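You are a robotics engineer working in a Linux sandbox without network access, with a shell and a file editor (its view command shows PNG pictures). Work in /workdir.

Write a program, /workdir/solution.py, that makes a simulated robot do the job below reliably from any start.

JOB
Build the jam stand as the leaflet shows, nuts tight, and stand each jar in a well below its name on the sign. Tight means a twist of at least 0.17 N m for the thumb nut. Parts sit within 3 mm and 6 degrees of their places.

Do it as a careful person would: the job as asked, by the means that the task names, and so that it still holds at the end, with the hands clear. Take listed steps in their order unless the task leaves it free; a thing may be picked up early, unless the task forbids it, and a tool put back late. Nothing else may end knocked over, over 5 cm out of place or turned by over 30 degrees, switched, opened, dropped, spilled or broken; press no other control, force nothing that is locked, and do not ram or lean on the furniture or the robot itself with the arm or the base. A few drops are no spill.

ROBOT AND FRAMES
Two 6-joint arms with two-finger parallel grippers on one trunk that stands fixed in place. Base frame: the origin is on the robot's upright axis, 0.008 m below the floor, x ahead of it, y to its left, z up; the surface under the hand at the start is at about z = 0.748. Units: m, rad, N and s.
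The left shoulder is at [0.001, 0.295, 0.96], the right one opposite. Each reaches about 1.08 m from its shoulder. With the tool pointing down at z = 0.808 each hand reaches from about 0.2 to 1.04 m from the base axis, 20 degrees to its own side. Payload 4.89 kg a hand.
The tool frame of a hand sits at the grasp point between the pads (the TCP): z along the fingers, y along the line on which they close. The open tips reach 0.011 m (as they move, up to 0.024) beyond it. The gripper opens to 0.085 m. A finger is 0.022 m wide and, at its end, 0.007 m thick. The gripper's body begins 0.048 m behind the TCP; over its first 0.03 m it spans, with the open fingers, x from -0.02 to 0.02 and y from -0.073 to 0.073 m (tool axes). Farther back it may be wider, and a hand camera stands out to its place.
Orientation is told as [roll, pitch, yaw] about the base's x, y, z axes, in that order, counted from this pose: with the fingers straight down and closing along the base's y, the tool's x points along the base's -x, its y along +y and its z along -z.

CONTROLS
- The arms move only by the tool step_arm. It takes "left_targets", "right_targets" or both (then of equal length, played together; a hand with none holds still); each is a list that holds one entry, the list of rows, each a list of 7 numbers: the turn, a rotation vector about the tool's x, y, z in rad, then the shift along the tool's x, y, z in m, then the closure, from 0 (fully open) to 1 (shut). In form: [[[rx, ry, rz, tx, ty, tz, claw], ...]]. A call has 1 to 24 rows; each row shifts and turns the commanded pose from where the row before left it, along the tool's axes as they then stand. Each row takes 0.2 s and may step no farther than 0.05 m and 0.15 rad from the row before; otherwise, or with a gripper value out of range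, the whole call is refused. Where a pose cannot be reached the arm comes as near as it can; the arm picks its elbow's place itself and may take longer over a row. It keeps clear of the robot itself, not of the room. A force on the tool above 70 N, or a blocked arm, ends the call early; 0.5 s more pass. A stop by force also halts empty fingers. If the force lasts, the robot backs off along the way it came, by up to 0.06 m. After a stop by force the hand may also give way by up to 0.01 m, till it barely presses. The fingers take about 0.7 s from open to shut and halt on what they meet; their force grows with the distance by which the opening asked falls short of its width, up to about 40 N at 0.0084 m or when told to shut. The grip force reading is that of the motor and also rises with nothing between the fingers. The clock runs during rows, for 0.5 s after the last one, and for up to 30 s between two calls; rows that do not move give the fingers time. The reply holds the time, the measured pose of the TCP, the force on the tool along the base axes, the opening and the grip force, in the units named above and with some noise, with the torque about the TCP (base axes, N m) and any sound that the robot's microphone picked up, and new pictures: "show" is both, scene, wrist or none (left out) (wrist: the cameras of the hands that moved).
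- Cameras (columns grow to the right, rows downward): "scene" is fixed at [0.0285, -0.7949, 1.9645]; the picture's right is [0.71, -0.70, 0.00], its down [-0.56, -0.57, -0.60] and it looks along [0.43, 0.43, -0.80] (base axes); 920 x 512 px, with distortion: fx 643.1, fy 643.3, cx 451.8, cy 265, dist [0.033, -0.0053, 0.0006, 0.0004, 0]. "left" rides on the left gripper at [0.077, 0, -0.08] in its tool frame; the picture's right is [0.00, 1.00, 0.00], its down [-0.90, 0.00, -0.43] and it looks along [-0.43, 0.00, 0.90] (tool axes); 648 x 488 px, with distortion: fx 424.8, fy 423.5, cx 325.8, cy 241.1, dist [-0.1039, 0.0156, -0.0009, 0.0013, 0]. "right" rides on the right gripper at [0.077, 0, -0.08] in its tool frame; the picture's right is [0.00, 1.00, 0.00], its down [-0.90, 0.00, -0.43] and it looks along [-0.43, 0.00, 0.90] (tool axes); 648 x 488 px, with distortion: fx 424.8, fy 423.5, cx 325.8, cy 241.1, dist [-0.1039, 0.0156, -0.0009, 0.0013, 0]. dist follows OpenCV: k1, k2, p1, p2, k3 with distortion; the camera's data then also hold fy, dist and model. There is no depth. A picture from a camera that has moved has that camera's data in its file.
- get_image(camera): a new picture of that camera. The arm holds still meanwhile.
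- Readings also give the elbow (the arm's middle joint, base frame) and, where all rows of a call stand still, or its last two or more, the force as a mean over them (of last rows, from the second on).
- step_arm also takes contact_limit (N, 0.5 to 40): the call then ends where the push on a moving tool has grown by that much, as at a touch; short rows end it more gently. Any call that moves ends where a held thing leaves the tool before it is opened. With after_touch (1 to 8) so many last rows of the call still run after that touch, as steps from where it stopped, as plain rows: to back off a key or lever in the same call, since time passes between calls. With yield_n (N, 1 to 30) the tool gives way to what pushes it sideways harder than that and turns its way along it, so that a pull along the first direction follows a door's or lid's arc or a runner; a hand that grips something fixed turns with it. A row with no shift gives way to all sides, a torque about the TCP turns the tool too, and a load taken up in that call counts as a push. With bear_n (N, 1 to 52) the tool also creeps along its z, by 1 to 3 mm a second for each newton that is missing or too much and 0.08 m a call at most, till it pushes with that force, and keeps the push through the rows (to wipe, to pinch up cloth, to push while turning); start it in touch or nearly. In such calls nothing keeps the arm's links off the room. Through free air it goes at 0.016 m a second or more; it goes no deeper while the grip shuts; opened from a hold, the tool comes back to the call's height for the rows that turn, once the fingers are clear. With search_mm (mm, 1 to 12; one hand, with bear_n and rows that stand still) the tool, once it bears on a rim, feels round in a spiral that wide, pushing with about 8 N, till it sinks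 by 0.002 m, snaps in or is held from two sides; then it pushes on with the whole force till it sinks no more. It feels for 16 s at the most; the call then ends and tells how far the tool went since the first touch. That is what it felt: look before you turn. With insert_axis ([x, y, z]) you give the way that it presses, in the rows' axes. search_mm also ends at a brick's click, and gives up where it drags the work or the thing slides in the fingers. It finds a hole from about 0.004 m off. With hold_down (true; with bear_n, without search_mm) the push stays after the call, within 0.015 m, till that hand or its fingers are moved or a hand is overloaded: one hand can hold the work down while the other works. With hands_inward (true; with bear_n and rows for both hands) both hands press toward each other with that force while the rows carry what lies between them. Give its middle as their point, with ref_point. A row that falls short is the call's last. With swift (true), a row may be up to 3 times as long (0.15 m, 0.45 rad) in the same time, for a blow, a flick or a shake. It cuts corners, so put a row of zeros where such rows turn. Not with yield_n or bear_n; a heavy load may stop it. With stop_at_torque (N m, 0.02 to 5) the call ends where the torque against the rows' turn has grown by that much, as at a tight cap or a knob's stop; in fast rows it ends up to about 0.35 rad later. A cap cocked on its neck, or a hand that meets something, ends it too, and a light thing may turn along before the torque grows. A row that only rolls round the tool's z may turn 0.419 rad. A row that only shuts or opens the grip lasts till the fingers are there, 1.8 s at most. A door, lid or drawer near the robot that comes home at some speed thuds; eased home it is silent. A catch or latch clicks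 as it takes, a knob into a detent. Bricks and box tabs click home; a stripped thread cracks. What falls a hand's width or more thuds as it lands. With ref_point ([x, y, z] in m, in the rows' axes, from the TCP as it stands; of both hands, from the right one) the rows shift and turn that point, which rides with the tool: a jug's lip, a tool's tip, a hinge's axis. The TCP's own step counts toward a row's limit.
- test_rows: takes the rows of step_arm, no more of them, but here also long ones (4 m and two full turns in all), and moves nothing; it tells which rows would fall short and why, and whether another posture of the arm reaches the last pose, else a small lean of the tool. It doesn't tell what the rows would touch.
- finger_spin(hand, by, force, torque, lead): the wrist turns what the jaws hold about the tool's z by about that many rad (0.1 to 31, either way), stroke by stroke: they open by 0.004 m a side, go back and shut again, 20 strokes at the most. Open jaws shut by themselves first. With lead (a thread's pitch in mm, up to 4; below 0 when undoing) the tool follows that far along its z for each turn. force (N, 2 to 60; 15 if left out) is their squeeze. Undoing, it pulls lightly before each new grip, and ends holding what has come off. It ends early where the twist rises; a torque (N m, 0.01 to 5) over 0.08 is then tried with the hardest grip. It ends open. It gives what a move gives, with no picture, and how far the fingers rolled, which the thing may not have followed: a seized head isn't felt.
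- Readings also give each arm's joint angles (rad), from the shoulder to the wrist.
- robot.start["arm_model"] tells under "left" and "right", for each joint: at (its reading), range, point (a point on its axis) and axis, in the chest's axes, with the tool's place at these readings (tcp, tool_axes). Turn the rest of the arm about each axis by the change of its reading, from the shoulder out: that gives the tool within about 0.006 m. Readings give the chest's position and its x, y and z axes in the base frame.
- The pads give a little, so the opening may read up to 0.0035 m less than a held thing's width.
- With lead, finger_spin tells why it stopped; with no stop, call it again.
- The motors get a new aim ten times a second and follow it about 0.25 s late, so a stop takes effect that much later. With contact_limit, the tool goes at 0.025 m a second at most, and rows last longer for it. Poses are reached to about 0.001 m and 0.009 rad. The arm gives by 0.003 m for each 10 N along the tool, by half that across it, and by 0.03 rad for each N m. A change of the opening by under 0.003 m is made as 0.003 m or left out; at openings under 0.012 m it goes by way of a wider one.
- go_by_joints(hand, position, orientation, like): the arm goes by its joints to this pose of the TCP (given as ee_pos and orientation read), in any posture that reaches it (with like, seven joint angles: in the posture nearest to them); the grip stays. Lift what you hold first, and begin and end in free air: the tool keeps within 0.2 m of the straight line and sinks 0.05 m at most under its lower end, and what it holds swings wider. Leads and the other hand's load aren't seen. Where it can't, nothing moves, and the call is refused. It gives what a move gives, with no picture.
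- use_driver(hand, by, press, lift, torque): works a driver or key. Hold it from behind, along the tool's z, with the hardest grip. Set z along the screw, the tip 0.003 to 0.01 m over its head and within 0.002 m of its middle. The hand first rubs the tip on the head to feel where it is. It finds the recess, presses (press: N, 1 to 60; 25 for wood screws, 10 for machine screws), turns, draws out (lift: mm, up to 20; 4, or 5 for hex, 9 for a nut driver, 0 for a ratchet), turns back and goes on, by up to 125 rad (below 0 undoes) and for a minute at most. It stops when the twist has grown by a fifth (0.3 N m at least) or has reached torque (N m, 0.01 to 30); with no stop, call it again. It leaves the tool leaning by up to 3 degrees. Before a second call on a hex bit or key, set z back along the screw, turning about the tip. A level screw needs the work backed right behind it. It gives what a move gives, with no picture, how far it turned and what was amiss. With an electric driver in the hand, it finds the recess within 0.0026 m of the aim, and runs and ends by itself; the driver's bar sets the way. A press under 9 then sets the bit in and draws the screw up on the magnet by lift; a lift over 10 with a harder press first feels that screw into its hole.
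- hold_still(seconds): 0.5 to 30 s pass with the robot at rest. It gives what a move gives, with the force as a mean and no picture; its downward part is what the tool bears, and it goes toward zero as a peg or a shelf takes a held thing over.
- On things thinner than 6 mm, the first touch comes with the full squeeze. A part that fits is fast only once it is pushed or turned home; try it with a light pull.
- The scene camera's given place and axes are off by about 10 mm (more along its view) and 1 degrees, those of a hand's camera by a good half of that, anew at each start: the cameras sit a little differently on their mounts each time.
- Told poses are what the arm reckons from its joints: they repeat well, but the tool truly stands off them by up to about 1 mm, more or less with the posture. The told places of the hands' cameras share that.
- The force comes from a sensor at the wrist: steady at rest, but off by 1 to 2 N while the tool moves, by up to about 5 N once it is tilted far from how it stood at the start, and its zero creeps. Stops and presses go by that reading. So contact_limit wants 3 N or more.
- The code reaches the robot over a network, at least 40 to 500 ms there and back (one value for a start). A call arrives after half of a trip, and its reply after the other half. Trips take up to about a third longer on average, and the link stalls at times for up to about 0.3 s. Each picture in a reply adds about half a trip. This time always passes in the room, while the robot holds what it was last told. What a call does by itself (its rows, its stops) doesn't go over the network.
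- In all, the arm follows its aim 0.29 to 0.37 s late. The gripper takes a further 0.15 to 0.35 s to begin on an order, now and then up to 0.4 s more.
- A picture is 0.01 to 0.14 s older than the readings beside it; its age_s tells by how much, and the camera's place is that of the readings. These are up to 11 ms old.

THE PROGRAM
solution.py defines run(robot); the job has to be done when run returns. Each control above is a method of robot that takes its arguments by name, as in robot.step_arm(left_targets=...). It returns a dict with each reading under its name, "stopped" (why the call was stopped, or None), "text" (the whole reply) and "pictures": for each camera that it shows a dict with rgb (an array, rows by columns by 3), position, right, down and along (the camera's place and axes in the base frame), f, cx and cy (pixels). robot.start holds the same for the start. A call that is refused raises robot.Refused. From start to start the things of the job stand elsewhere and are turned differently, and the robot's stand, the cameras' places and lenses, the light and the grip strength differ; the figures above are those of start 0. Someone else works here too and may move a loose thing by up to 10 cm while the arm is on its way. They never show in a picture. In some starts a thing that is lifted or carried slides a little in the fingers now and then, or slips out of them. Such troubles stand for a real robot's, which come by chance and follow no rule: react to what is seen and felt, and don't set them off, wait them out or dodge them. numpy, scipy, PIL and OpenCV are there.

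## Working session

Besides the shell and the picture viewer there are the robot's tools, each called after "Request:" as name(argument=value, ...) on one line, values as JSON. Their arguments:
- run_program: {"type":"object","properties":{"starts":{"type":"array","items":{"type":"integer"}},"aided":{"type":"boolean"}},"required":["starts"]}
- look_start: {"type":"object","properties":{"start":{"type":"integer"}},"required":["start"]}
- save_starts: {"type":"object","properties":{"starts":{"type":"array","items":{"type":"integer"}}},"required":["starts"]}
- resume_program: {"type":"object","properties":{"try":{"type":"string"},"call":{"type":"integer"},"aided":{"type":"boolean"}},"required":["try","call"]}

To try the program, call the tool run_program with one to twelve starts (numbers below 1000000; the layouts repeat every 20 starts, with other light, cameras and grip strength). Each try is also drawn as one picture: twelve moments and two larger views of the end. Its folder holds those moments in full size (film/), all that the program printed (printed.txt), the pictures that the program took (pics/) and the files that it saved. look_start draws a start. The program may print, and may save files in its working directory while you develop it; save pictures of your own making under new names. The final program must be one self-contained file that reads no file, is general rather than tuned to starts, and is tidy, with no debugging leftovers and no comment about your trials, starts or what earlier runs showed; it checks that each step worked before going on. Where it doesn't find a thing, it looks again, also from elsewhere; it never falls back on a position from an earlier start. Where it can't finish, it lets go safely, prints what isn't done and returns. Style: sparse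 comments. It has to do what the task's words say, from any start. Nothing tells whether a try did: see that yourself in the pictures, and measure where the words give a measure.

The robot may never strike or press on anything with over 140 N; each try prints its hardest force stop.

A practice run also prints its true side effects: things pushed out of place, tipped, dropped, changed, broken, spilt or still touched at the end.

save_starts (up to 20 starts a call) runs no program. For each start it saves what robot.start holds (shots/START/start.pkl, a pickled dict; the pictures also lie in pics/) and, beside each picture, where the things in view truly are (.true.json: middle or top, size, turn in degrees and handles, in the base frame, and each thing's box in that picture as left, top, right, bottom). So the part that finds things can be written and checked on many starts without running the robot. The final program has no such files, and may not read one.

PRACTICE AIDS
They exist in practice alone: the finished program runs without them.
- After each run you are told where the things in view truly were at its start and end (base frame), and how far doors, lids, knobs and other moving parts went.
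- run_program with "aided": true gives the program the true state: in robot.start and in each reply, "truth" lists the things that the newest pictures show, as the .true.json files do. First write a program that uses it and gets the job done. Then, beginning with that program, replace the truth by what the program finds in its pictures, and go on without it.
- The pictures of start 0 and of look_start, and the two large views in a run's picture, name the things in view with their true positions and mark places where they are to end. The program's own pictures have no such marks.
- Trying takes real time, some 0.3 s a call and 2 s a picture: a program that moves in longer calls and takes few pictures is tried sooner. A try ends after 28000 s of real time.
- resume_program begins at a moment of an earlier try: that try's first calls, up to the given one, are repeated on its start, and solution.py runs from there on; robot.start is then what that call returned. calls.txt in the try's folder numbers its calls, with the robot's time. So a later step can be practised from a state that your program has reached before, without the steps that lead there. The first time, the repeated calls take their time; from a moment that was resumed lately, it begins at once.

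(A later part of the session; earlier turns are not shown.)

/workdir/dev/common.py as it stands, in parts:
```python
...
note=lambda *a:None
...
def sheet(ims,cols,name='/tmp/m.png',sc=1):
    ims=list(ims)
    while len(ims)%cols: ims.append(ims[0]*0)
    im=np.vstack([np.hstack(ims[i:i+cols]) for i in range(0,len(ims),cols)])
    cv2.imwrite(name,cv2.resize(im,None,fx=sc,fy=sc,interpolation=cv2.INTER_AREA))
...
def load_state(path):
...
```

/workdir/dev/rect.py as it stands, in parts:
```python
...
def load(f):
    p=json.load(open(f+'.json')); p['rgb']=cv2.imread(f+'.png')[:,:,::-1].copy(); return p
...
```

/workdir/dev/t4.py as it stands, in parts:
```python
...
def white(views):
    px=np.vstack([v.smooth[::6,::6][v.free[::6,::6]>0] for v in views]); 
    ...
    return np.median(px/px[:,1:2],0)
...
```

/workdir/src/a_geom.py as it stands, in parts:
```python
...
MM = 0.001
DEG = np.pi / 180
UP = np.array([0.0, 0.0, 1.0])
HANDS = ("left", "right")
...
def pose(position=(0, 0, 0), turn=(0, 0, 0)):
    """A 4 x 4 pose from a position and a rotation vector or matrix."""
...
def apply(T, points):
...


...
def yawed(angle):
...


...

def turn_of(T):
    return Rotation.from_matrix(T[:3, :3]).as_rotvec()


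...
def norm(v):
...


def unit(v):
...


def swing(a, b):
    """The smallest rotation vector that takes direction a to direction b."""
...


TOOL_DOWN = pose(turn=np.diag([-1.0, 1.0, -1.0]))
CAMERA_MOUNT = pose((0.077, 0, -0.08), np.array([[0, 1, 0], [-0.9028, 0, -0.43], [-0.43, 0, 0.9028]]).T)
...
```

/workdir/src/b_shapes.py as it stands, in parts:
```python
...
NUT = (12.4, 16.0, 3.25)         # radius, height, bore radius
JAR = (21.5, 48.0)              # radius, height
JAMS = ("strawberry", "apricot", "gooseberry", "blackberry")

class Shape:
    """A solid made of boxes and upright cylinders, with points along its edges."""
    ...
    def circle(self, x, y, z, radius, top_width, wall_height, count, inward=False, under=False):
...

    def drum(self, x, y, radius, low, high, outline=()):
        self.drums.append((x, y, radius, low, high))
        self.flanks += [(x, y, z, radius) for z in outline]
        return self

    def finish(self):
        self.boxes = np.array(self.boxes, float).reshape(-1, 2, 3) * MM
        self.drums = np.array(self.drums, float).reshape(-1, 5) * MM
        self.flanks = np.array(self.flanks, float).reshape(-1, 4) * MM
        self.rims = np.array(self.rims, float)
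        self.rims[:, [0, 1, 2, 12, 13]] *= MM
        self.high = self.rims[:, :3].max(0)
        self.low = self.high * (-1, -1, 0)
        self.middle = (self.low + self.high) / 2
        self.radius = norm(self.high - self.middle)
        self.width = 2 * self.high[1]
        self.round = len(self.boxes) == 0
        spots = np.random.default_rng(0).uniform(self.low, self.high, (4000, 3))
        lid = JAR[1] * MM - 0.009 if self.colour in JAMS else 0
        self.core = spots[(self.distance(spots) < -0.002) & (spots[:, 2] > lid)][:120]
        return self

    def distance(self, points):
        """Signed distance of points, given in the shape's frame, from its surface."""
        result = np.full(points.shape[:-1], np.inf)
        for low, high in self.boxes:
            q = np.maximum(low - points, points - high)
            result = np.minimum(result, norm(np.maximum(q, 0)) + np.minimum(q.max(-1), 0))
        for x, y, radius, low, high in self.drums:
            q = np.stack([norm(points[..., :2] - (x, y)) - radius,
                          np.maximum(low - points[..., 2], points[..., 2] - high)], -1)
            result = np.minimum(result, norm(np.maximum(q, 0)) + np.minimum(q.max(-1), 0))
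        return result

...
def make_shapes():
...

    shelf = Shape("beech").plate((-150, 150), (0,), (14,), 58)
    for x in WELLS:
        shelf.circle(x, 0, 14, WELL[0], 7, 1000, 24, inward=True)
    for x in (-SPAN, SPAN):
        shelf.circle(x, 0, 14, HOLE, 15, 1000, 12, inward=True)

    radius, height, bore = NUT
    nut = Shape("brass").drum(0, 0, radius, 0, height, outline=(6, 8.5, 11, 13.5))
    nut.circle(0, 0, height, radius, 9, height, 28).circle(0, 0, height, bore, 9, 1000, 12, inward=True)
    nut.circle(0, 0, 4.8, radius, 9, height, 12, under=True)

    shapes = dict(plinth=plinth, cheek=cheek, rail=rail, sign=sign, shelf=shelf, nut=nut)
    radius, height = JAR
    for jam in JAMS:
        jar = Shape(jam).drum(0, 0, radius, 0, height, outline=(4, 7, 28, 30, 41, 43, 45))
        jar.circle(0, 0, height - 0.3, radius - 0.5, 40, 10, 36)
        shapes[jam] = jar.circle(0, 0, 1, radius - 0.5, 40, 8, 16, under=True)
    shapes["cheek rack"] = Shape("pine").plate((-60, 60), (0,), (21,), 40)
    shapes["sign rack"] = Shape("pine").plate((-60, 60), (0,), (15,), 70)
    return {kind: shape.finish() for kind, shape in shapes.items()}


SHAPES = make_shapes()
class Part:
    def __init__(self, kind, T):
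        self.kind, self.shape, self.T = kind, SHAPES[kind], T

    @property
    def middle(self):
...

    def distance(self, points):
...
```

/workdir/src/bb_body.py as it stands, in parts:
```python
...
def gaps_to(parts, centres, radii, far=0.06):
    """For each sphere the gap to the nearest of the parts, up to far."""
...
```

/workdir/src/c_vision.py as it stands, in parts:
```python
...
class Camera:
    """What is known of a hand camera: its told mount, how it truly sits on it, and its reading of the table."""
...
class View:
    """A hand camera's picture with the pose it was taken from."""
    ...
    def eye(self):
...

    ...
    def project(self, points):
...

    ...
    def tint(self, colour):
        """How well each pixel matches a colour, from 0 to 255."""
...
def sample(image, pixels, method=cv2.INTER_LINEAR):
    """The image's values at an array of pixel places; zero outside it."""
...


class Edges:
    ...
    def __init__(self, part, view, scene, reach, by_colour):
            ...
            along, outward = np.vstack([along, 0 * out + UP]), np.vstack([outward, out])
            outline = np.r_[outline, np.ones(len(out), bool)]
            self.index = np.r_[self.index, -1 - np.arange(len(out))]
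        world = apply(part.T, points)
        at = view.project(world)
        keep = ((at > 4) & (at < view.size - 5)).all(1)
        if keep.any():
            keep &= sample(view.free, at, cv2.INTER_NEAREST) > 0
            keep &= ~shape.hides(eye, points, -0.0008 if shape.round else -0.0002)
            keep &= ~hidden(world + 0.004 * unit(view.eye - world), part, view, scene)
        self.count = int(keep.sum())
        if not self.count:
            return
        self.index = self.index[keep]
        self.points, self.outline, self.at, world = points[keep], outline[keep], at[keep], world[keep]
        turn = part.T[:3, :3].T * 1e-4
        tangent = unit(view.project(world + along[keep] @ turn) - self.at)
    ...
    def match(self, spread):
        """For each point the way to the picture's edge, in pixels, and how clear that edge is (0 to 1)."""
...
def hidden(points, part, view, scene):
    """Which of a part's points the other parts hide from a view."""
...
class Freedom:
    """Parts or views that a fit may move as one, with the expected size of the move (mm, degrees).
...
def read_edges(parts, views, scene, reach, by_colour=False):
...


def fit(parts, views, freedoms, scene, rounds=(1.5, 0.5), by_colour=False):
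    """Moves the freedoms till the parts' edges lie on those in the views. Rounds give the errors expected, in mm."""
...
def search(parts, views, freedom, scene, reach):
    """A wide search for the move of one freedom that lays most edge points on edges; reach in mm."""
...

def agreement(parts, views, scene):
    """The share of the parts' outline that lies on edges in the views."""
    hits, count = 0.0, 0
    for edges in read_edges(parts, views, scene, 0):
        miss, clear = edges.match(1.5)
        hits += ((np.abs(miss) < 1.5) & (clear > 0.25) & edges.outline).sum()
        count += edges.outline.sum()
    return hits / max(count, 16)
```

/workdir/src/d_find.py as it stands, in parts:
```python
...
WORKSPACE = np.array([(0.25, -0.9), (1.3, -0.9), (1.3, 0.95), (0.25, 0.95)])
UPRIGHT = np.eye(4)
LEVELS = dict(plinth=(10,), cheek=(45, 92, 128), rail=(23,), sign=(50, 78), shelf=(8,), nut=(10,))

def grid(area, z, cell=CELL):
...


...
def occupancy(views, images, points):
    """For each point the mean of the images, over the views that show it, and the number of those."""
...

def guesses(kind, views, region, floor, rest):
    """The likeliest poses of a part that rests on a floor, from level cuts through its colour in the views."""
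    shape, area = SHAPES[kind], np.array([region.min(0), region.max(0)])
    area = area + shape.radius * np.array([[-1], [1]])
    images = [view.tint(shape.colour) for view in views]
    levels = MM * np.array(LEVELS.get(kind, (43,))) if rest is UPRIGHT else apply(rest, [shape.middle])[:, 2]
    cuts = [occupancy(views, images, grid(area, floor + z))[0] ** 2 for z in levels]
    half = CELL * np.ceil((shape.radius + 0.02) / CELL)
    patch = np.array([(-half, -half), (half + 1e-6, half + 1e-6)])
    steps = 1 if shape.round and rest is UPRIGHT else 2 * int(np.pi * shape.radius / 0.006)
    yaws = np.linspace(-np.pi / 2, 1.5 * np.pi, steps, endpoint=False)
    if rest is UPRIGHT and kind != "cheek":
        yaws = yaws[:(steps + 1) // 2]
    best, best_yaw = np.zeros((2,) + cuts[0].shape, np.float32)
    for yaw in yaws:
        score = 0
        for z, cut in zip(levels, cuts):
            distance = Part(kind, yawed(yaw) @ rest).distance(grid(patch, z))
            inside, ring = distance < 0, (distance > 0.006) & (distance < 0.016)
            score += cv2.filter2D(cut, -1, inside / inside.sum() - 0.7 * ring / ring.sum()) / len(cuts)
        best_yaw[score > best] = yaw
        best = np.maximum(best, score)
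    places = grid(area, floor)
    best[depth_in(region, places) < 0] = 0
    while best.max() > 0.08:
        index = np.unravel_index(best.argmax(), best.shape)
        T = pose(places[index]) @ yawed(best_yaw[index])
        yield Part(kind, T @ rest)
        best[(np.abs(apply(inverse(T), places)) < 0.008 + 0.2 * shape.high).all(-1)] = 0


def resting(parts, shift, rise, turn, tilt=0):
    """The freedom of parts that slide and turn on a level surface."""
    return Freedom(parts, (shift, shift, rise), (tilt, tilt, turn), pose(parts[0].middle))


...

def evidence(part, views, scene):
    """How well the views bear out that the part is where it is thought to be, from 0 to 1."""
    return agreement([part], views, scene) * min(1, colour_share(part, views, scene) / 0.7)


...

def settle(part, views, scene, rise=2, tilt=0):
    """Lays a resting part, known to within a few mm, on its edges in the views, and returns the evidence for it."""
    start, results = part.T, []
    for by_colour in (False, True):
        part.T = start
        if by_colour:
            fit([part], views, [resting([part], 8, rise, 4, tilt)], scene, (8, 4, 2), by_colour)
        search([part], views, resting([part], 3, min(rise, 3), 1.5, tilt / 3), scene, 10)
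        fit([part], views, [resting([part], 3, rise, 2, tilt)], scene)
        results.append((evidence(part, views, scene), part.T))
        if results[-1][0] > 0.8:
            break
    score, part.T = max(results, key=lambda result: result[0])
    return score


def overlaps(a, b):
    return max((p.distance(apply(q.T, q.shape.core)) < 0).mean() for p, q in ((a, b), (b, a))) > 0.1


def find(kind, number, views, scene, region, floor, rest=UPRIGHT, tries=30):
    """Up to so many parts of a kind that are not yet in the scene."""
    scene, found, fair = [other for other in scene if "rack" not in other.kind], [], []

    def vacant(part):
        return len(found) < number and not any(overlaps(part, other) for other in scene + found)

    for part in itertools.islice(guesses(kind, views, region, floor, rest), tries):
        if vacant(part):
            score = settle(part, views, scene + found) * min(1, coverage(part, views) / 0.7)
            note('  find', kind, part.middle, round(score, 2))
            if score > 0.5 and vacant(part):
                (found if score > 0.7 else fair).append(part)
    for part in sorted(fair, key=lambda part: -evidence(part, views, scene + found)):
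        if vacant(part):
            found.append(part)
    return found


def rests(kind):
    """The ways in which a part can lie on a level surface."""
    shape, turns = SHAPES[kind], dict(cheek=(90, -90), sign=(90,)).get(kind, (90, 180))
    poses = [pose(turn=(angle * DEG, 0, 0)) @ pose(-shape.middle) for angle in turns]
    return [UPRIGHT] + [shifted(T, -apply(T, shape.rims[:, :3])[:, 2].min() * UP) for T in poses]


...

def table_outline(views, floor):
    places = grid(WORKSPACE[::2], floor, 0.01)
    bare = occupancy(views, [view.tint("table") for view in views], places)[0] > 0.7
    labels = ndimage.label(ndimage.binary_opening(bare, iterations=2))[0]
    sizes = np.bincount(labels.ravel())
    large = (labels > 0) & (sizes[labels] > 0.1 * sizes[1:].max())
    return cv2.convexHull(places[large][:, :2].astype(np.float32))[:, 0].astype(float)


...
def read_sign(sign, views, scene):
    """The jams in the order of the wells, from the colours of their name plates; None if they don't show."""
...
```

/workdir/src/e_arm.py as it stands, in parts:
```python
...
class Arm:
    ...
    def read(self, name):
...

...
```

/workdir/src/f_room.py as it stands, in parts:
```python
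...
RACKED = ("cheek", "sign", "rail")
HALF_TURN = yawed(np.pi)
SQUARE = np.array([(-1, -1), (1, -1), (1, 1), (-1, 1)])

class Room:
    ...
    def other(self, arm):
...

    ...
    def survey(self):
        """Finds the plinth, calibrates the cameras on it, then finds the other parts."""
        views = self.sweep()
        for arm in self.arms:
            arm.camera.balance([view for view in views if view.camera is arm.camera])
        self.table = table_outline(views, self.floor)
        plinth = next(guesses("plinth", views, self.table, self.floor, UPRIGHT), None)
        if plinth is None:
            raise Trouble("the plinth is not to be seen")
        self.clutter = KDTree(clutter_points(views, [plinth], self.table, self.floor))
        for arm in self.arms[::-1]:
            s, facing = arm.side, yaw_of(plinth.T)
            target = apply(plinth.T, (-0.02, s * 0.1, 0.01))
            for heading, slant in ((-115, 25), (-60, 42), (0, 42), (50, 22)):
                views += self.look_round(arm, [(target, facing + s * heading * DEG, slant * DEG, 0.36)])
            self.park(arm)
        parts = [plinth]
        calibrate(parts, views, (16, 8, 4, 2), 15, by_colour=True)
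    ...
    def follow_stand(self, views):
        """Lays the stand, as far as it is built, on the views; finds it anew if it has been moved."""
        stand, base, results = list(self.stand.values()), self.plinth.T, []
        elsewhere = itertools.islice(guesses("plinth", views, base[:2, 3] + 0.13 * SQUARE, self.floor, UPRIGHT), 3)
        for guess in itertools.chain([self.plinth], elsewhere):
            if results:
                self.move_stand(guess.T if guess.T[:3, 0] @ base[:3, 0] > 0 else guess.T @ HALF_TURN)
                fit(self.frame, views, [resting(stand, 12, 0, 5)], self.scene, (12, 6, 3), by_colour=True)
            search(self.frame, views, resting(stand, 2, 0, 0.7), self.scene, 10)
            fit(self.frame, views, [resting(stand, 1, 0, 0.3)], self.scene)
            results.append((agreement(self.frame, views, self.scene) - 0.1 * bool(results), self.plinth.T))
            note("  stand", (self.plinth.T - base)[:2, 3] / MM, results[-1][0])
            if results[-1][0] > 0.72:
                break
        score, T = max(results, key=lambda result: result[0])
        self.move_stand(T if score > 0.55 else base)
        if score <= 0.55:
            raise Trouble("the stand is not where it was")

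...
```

```bash
cd /workdir && ls runs/019*/lost*; cat >> dev/common.py <<'E'
def unpack(ds):
    out=[]; cams={}
    for d in ds:
        v=View.__new__(View); vars(v).update(d); k=d['camera']['white'].tobytes()
        if k not in cams: cams[k]=Camera.__new__(Camera); vars(cams[k]).update(d['camera'])
        v.camera=cams[k]; v.smooth=cv2.GaussianBlur(v.rgb.astype(np.float32),(0,0),0.6); out.append(v)
    return out
def load_lost(path):
    kind,T,vs,scene,floor,table=pickle.load(open(path,'rb'))[:6]
    return Part(kind,T),unpack(vs),[Part(*p) for p in scene],floor,table
def crop(view,point,half,size,parts=(),scene=None):
    c=view.project(point); h=half*view.focal[0]/norm(view.eye-point); s=size/2/h
    M=np.array([[-s,0,size/2+s*c[0]],[0,-s,size/2+s*c[1]]])
    im=cv2.warpAffine(view.rgb[:,:,::-1].copy(),M,(size,size),flags=cv2.INTER_CUBIC)
    for e in read_edges(parts,[view],scene or parts,0):
        miss,clear=e.match(1.5)
        for p,m,k in zip(e.at,miss,clear):
            cv2.circle(im,tuple(((M@[*p,1])*16).round().astype(int).tolist()),16,(0,255,0) if abs(m)<1.5 and k>0.25 else (255,0,255),-1,cv2.LINE_AA,4)
    return im
E
cat > dev/t10.py <<'E'
exec(open('/workdir/dev/common.py').read())
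ims=[]
for f,kinds,half in ((glob.glob('runs/019_start5/lost*')[0],('nut',),0.022),(glob.glob('runs/019_start3/lost*')[0],JAMS,0.04)):
    part,views,scene,floor,table=load_lost(f)
    p=find(part.kind,1,views,scene,part.middle[:2]+0.2*SQUARE,floor)[0]
    print(p.middle,part.middle)
    ims+=[crop(v,p.middle,half,400) for v in views]
sheet(ims,3)
E
python dev/t10.py
```

```text
runs/019_start1/lost_143.pkl
runs/019_start1/lost_236.pkl
runs/019_start1/lost_502.pkl
runs/019_start1/lost_561.pkl
runs/019_start1/lost_649.pkl
runs/019_start3/lost_530.pkl
runs/019_start4/lost_764.pkl
runs/019_start5/lost_375.pkl
runs/019_start6/lost_522.pkl
runs/019_start7/lost_256.pkl
runs/019_start7/lost_262.pkl
runs/019_start7/lost_268.pkl
runs/019_start7/lost_274.pkl
runs/019_start7/lost_280.pkl
runs/019_start7/lost_286.pkl
[0.94 0.28 0.75] [0.9  0.21 0.75]
[ 0.58 -0.46  0.76] [ 0.58 -0.46  0.91]
```

View /tmp/m.png

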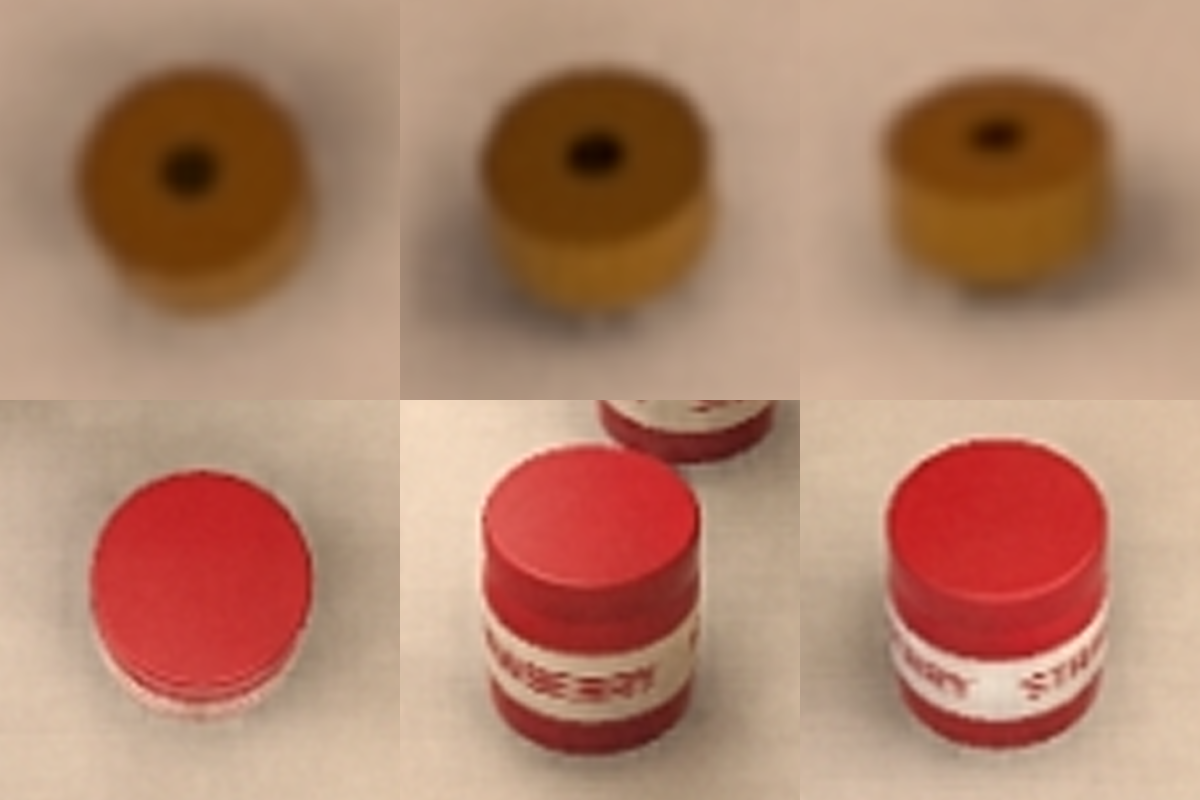

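```bash
cd /workdir && cat >> dev/common.py <<'E'
def load_pics(run,first,last,job=None):
    job=job or load_state(run+'/state_left_cheek.pkl'); out=[]
    for f in sorted(glob.glob(run+'/pics/*.json')):
        n,h=f.split('/')[-1][:-5].split('_')[:2]
        if first<=int(n)<=last and h in HANDS:
            d=json.load(open(f)); d['rgb']=cv2.imread(f[:-4]+'png')[:,:,::-1]
            out.append(View(d,job.room.arms[HANDS.index(h)].camera,0.085))
    return job,out
E
cat > dev/t10.py <<'E'
exec(open('/workdir/dev/common.py').read())
part,views,scene,floor,table=load_lost(glob.glob('runs/019_start3/lost*')[0])
zs=np.arange(0,48,0.5); P=[]
for p in scene:
    if p.kind in JAMS:
        settle(p,views,scene,rise=0.2)
        for v in views[1:]:
            d=v.eye-p.middle
            if norm(d[:2])/d[2]<0.55: continue
            for a in (-.5,0,.5):
                o=yawed(a)[:3,:3]@unit(d*(1,1,0))
                at=v.project(p.T[:3,3]+0.0215*o+zs[:,None]*UP*MM)
                if sample(v.free,at).min()>0: P.append(sample(v.tint(p.kind),at))
m=np.median(P,0); print(len(P),zs[1:][np.diff((m>128)*1)!=0])
ims=[]
for s in (12,1,5,14):
    job,views=load_pics(f'runs/019_start{s}',1,32); views=views[:12]; r=job.room
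    pl=grid(WORKSPACE[::2],r.floor,0.004)
    rgb=np.stack([occupancy(views,[v.smooth[...,c]/v.camera.white[c]*200 for v in views],pl)[0] for c in (2,1,0)],-1)
    im=np.clip(rgb*255,0,255).astype(np.uint8).copy()
    b=(occupancy(views,[v.tint('table') for v in views],pl)[0]>0.7).astype(np.uint8)
    cv2.drawContours(im,cv2.findContours(b,cv2.RETR_LIST,1)[0],-1,(255,0,0),1)
    cv2.polylines(im,[((r.table-WORKSPACE[0])/0.004)[:,::-1].astype(np.int32)],True,(0,0,255),1)
    ims.append(im[::-1,::-1])
sheet(ims,2)
E
python dev/t10.py
```

```text
36 [ 4.   9.5 30. ]
```

View /tmp/m.png

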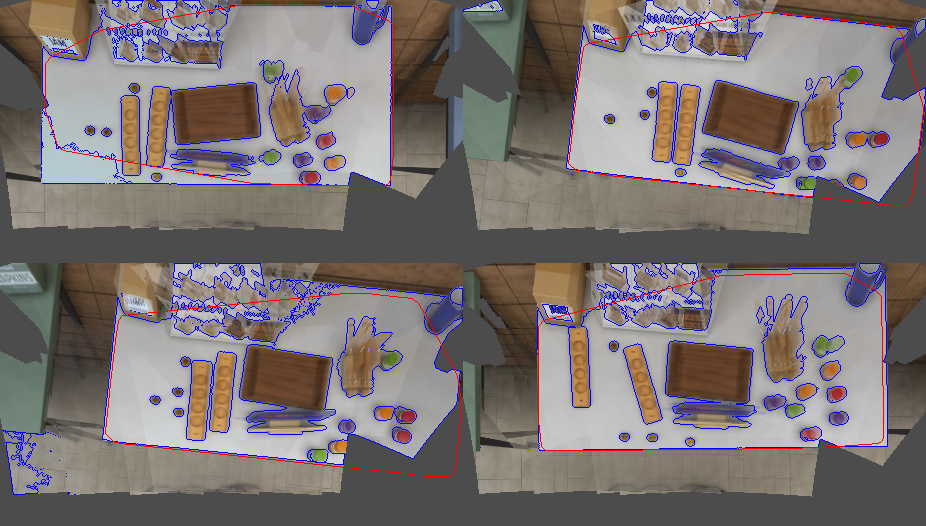

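```bash
cd /workdir && cp -r src /tmp/src_019 && python - <<'E'
def edit(p,*pairs):
    s=open(p).read()
    for a,b in pairs:
        if isinstance(a,tuple):
            i=s.index(a[0]); j=s.index(a[1],i) if a[1] else len(s); s=s[:i]+b+s[j:]
        else:
            assert s.count(a)==1,(p,a,s.count(a)); s=s.replace(a,b)
    open(p,'w').write(s)
open('dev/edit.py','w').write('''def edit(p,*pairs):
    p='/workdir/'+p; s=open(p).read()
    for a,b in pairs:
        if isinstance(a,tuple):
            i=s.index(a[0]); j=s.index(a[1],i) if a[1] else len(s); s=s[:i]+b+s[j:]
        else:
            assert s.count(a)==1,(p,a,s.count(a)); s=s.replace(a,b)
    open(p,'w').write(s)
''')
edit('src/a_geom.py',('''def turn_of(T):''','''def rolled(angle):
    return pose(turn=(angle, 0, 0))


def turn_of(T):'''))
edit('src/b_shapes.py',
('''JAR = (21.5, 48.0)              # radius, height
''','''COLLAR = (6.5, 4.8)             # under the nut: radius, height
JAR = (21.5, 48.0)              # radius, height
LABEL = (9.6, 29.4)             # a jar's label: lower and upper edge
'''),
(('        spots = np.random.default_rng(0)','    def distance(self, points):\n        """Signed'),'''        spots = np.random.default_rng(0).uniform(self.low, self.high, (4000, 3))
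        spots = spots[self.distance(spots) < -0.002]
        self.core = self.coloured = spots[:120]
        if self.colour in JAMS:
            self.core = spots[spots[:, 2] > (JAR[1] - 9) * MM][:120]
            self.coloured = spots[np.digitize(spots[:, 2] / MM, LABEL) != 1][:120]
        ring = np.exp(2j * np.pi * np.arange(12) / 12)
        self.hulls = [np.array(list(itertools.product(*box.T))) for box in self.boxes]
        self.hulls += [np.array([(x + p.real, y + p.imag, z) for p in radius * ring for z in ends])
                       for x, y, radius, *ends in self.drums]
        return self

'''),
('''    def drum(self,''','''    def band(self, radius, heights):
        for z, angle in itertools.product(heights, np.arange(20) * np.pi / 10):
            out = np.array([np.cos(angle), np.sin(angle), 0])
            self.rims.append([*(radius * out + z * UP), *np.cross(UP, out), *out, *out, 6, 6, False])

    def drum(self,'''),
('''    nut = Shape("brass").drum(0, 0, radius, 0, height, outline=(6, 8.5, 11, 13.5))''',
'''    nut = Shape("brass").drum(0, 0, radius, COLLAR[1], height, outline=(6, 8.5, 11, 13.5))'''),
('''    nut.circle(0, 0, 4.8, radius, 9, height, 12, under=True)
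''','''    nut.circle(0, 0, COLLAR[1], radius, 9, height, 20, under=True)
    nut.drum(0, 0, COLLAR[0], 0, COLLAR[1]).circle(0, 0, 0, COLLAR[0], 3, COLLAR[1], 12, under=True)
    nut.circle(0, 0, 0, bore, 3, 1000, 12, inward=True, under=True)
'''),
('''        jar.circle(0, 0, height - 0.3, radius - 0.5, 40, 10, 36)
''','''        jar.circle(0, 0, height - 0.3, radius - 0.5, 40, 10, 36).band(radius, LABEL)
'''),
('''    def __init__(self, kind, T):
        self.kind, self.shape, self.T = kind, SHAPES[kind], T
''','''    def __init__(self, kind, T, strayed=False):
        self.kind, self.shape, self.T, self.strayed = kind, SHAPES[kind], T, strayed
'''))
edit('src/c_vision.py',
(('def agreement(',None),'''def edge_hits(parts, views, scene):
    """For each edge point in sight, whether it lies on an edge in its view, and whether it is on the outline."""
    results = [np.zeros((2, 0), bool)]
    for edges in read_edges(parts, views, scene, 0):
        miss, clear = edges.match(1.5)
        results.append([(np.abs(miss) < 1.5) & (clear > 0.25), edges.outline])
    return np.hstack(results)


def agreement(parts, views, scene):
    """The share of the parts' outline that lies on edges in the views."""
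    hits, outline = edge_hits(parts, views, scene)
    return hits[outline].sum() / max(outline.sum(), 16)
'''))
edit('src/d_find.py',
(('def resting(','def evidence('),'''def resting(parts, shift, rise, turn):
    """The freedom of parts that slide and turn on a level surface."""
    return Freedom(parts, (shift, shift, rise), (0, 0, turn), pose(parts[0].middle))


def colour_share(part, views, scene):
    """The share of the part's inside that shows its colour in the views, and how many whole views that rests on."""
    points, values = apply(part.T, part.shape.core), [np.zeros(1)]
    for view in views:
        at = view.project(points)
        seen = (sample(view.free, at, cv2.INTER_NEAREST) > 0) & ~hidden(points, part, view, scene)
        values.append(sample(view.tint(part.shape.colour), at)[seen] / 255)
    values = np.concatenate(values)
    return values.mean(), len(values) / len(points)


def is_gone(part, views, scene):
    share, seen = colour_share(part, views, scene)
    return seen > 0.8 and share < 0.3 and agreement([part], views, scene) < 0.4


'''),
('colour_share(part, views, scene) / 0.7','colour_share(part, views, scene)[0] / 0.7'),
('rise=2, tilt=0):','rise=2):'),('8, rise, 4, tilt)','8, rise, 4)'),('min(rise, 3), 1.5, tilt / 3)','rise, 1.5)'),('3, rise, 2, tilt)','3, rise, 2)'),
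('''def overlaps(a, b):
    return max((p.distance(apply(q.T, q.shape.core)) < 0).mean() for p, q in ((a, b), (b, a))) > 0.1
''','''def overlap(a, b):
    return max((p.distance(apply(q.T, q.shape.core)) < 0).mean() for p, q in ((a, b), (b, a)))
'''),
('floor, rest=UPRIGHT, tries=30):','floor):'),
('''    scene, found, fair = [other for other in scene if "rack" not in other.kind], [], []''','''    found, fair = [], []'''),
('not any(overlaps(part, other) for other in scene + found)','all(overlap(part, other) < 0.1 for other in scene + found)'),
('guesses(kind, views, region, floor, rest), tries)','guesses(kind, views, region, floor), 30)'),
(('def rests(','def table_outline'),''),
('UPRIGHT = np.eye(4)\n',''),
('def guesses(kind, views, region, floor, rest):','def guesses(kind, views, region, floor):'),
('a part that rests on a floor','a part that stands on a floor'),
(' if rest is UPRIGHT else apply(rest, [shape.middle])[:, 2]',''),
('shape.round and rest is UPRIGHT','shape.round'),('rest is UPRIGHT and kind != "cheek"','kind != "cheek"'),
('yawed(yaw) @ rest','yawed(yaw)'),('Part(kind, T @ rest)','Part(kind, T)'),
('''    return cv2.convexHull(places[large][:, :2].astype(np.float32))[:, 0].astype(float)
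''','''    points = places[large][:, :2].astype(np.float32)
    front_corners = sorted(cv2.boxPoints(cv2.minAreaRect(points)), key=lambda corner: corner[0])[:2]
    return cv2.convexHull(np.vstack([points, front_corners]))[:, 0].astype(float)
'''))
open('src/dd_fallen.py','w').write('''

# ---------------------------------------------------------------- finding a part that may lie any way up

VOXEL = 0.004


def outlines(part, to_pixels):
    """The convex pieces of a part, each as a polygon in some picture, with the height of its top."""
    for corners in part.shape.hulls:
        corners = apply(part.T, corners)
        yield cv2.convexHull(to_pixels(corners).round().astype(np.int32)), corners[:, 2].max()


def surplus(view, colour, scene):
    """Per pixel, from 0 to 255, how much of the colour it shows beyond what the known parts account for."""
    tint = view.tint(colour).astype(np.float32)
    expected = np.zeros_like(tint)
    for part in scene:
        mask = np.zeros_like(view.free)
        for polygon, _ in outlines(part, view.project):
            cv2.fillConvexPoly(mask, polygon, 1)
        level = min(255, 40 + 1.5 * cv2.mean(tint, mask & view.free)[0])
        expected = np.maximum(expected, cv2.dilate(mask, np.ones((7, 7))) * np.float32(level))
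    return np.clip(np.where(expected > 0, 128 + tint - expected, tint), 0, 255)


class Volume:
    """The space over an area of the table; positive where the views show an unknown thing of a part's colour."""

    def __init__(self, kind, views, scene, area, floor):
        self.kind, self.shape, self.origin = kind, SHAPES[kind], np.r_[area[0], floor]
        images, layers = [surplus(view, self.shape.colour, scene) for view in views], []
        solids = [part for part in scene if "rack" not in part.kind]
        for z in np.arange(floor, floor + 0.2, VOXEL):
            places = grid(area, z, VOXEL)
            share, count = occupancy(views, images, places)
            taken = gaps_to(solids, places, 0, far=0.001) < -0.002
            layers.append(np.where(taken, -0.3, (share - 0.5) * count / (count + 1.5)))
        self.values = np.stack(layers, -1)

    def at(self, points):
        cells = np.moveaxis((points - self.origin) / VOXEL, -1, 0)
        return ndimage.map_coordinates(self.values, cells, order=1, cval=-0.4)

    def peaks(self):
        """The places where the part is likeliest to be, best first."""
        size = self.shape.radius / VOXEL
        values = ndimage.gaussian_filter(self.values, (1.2, 1.2, 0.8))
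        tops, best = values.argmax(-1), values.max(-1)
        mass = ndimage.gaussian_filter(np.maximum(best, 0) ** 3, 0.4 * size) * np.maximum(best - 0.02, 0)
        while mass.max() > 0:
            index = np.unravel_index(mass.argmax(), mass.shape)
            yield self.origin + VOXEL * np.r_[index, tops[index]]
            cv2.circle(mass, (int(index[1]), int(index[0])), int(max(size, 10)), 0, -1)

    def guesses(self, peak):
        """Poses, any way up and all different, that lay the part on the volume round a peak; best first."""
        shape, rng, n = self.shape, np.random.default_rng(0), 20000
        body = shape.coloured[:80] - shape.middle

        def rate(turns, middles):
            R = turns.as_matrix()
            level = abs(R[:, 2]).max(1) ** 30
            return self.at(body @ R.swapaxes(1, 2) + middles[:, None]).mean(1) + 0.02 * level

        askew = Rotation.from_rotvec(rng.normal(0, 0.4, (n, 3)) * rng.integers(2, size=(n, 1)))
        turns = Rotation.from_rotvec(rng.uniform(-np.pi, np.pi, (n, 1)) * UP) * askew
        turns *= Rotation.create_group("O")[rng.integers(24, size=n)]
        middles = peak + rng.normal(0, 0.008, (n, 3)) - turns.apply(rng.choice(body, n))
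        scores = rate(turns, middles)
        kept = np.argsort(-scores)[:500]
        turns, middles, scores = turns[kept], middles[kept], scores[kept]
        for step in np.geomspace(0.008, 0.001, 70):
            moves = rng.normal(0, step, (500, 6)) * rng.integers(2, size=(500, 6))
            new_turns, new_middles = turns * Rotation.from_rotvec(moves[:, 3:] / levers(shape)), middles + moves[:, :3]
            new_scores = rate(new_turns, new_middles)
            better = new_scores > scores
            turns = Rotation.from_quat(np.where(better[:, None], new_turns.as_quat(), turns.as_quat()))
            middles[better], scores[better] = new_middles[better], new_scores[better]
        R = turns.as_matrix()
        while scores.max() > -1:
            i = scores.argmax()
            yield Part(self.kind, pose(middles[i], R[i]) @ pose(-shape.middle), strayed=True)
            along, _, up = (R * R[i]).sum(1).T
            along = 1 if shape.round else along if self.kind == "cheek" else abs(along)
            scores[(up > 0.93) & (along > 0.98) & (norm(middles - middles[i]) < 0.012)] = -1


def levers(shape):
    """How far the shape reaches from each of its axes."""
    return norm((shape.high - shape.middle) * (1 - np.eye(3)))


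def tumbling(part, shift):
    """The freedom of a part whose every point may be off by so many mm."""
    return Freedom([part], shift, shift * MM / levers(part.shape) / DEG, part.T @ pose(part.shape.middle))


def level_out(part):
    """Makes a part that is all but level exactly so."""
    up = part.T[2, :3]
    axis = up * (abs(up) == abs(up).max())
    if part.shape.round and not axis[2]:
        axis = up * (1, 1, 0)
    turn = swing(unit(axis), up)
    if norm(turn * levers(part.shape)) < 0.002:
        part.T = part.T @ pose(part.shape.middle, turn) @ pose(-part.shape.middle)


def find_fallen(kind, views, scene, near, floor):
    """The part of a kind, not yet in the scene, that lies near a point; or None."""
    volume = Volume(kind, views, scene, near[:2] + (2 * SHAPES[kind].radius + 0.03) * np.array([[-1], [1]]), floor)
    best, most = None, 0
    for part in itertools.islice(volume.guesses(next(volume.peaks(), near)), 30):
        for shift in (4, 2):
            search([part], views, tumbling(part, shift), scene, 3 * shift)
            fit([part], views, [tumbling(part, 4)], scene)
        hits = edge_hits([part], views, scene)[0]
        support = (hits - 0.5).sum() * min(1, colour_share(part, views, scene)[0] / 0.7)
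        note("  fallen", kind, part.middle.round(3).tolist(), part.T[2, :3], "%.0f %.2f" % (support, evidence(part, views, scene)))
        if support > most and all(overlap(part, other) < 0.25 for other in scene if "rack" not in other.kind):
            best, most = part, support
    if best is None or evidence(best, views, scene) < 0.55:
        return None
    level_out(best)
    if kind == "sign":
        if sum(view.eye - best.middle for view in views) @ best.T[:3, 1] < 0:
            best.T = best.T @ HALF_TURN
        if not read_sign(best, views, scene):
            best.T = best.T @ HALF_TURN
    return best
''')
edit('src/a_geom.py',('TOOL_DOWN = pose(','HALF_TURN = yawed(np.pi)\nTOOL_DOWN = pose('))
edit('src/f_room.py',('HALF_TURN = yawed(np.pi)\n',''),
('self.table, self.floor, UPRIGHT)','self.table, self.floor)'),('0.13 * SQUARE, self.floor, UPRIGHT)','0.13 * SQUARE, self.floor)'))
E
cat > dev/t11.py <<'E'
exec(open('/workdir/dev/common.py').read())
if '-v' in sys.argv: note=print
ims=[]
for f in [a for a in sys.argv[1:] if a[0]!='-']:
    part,views,scene,floor,table=load_lost(f); t=time.time()
    vol=Volume(part.kind,views,scene,part.middle[:2]+0.3*SQUARE[::2],floor)
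    pk=list(itertools.islice(vol.peaks(),3)); t1=time.time()
    p=find_fallen(part.kind,views,scene,pk[0],floor) if pk else None
    print(f,part.kind,np.array(pk).round(2).tolist(),p and (p.middle.round(4).tolist(),p.T[2,:3],round(evidence(p,views,scene),2)),'%.1f %.1f'%(t1-t,time.time()-t1))
    ims+=[crop(v,p.middle if p else pk[0] if pk else part.middle,part.shape.radius*1.15,300,[p] if p else [],scene) for v in views[-2:]]
sheet(ims,4)
E
python dev/t11.py runs/019_start1/lost_{143,236,502}.pkl runs/019_start{3,4,5,6}/lost* runs/019_start7/lost_256.pkl
```

```text
runs/019_start1/lost_143.pkl rail [[0.5, -0.05, 0.75], [0.55, 0.12, 0.75], [0.49, -0.2, 0.75]] None 0.6 3.7
runs/019_start1/lost_236.pkl shelf [[0.81, 0.06, 0.75], [0.66, 0.06, 0.76], [1.09, 0.31, 0.77]] ([0.7942, 0.0558, 0.7572], array([ 0., -0.,  1.]), np.float64(1.0)) 0.6 4.6
runs/019_start1/lost_502.pkl nut [] None 0.6 0.0
runs/019_start3/lost_530.pkl strawberry [[0.58, -0.47, 0.77]] ([0.5853, -0.4636, 0.7595], array([0., 0., 1.]), np.float64(0.83)) 0.6 1.9
runs/019_start4/lost_764.pkl gooseberry [[0.95, -0.25, 0.78], [0.82, 0.03, 0.94], [0.79, -0.21, 0.9]] ([0.9505, -0.2517, 0.7651], array([-0., -0.,  1.]), np.float64(0.98)) 0.6 1.6
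runs/019_start5/lost_375.pkl nut [[0.94, 0.28, 0.75], [1.2, -0.06, 0.85], [1.16, -0.05, 0.86]] ([0.9385, 0.2814, 0.7468], array([ 0., -0.,  1.]), np.float64(0.97)) 0.6 2.0
runs/019_start6/lost_522.pkl strawberry [[0.58, -0.34, 0.79]] ([0.5786, -0.3424, 0.7699], array([0., 0., 1.]), np.float64(0.98)) 0.6 1.8
runs/019_start7/lost_256.pkl rail [[0.53, 0.03, 0.76], [0.53, -0.17, 0.76], [0.21, -0.1, 0.86]] ([0.5311, -0.0649, 0.7589], array([ 0., -1.,  0.]), np.float64(0.98)) 0.6 4.0
```

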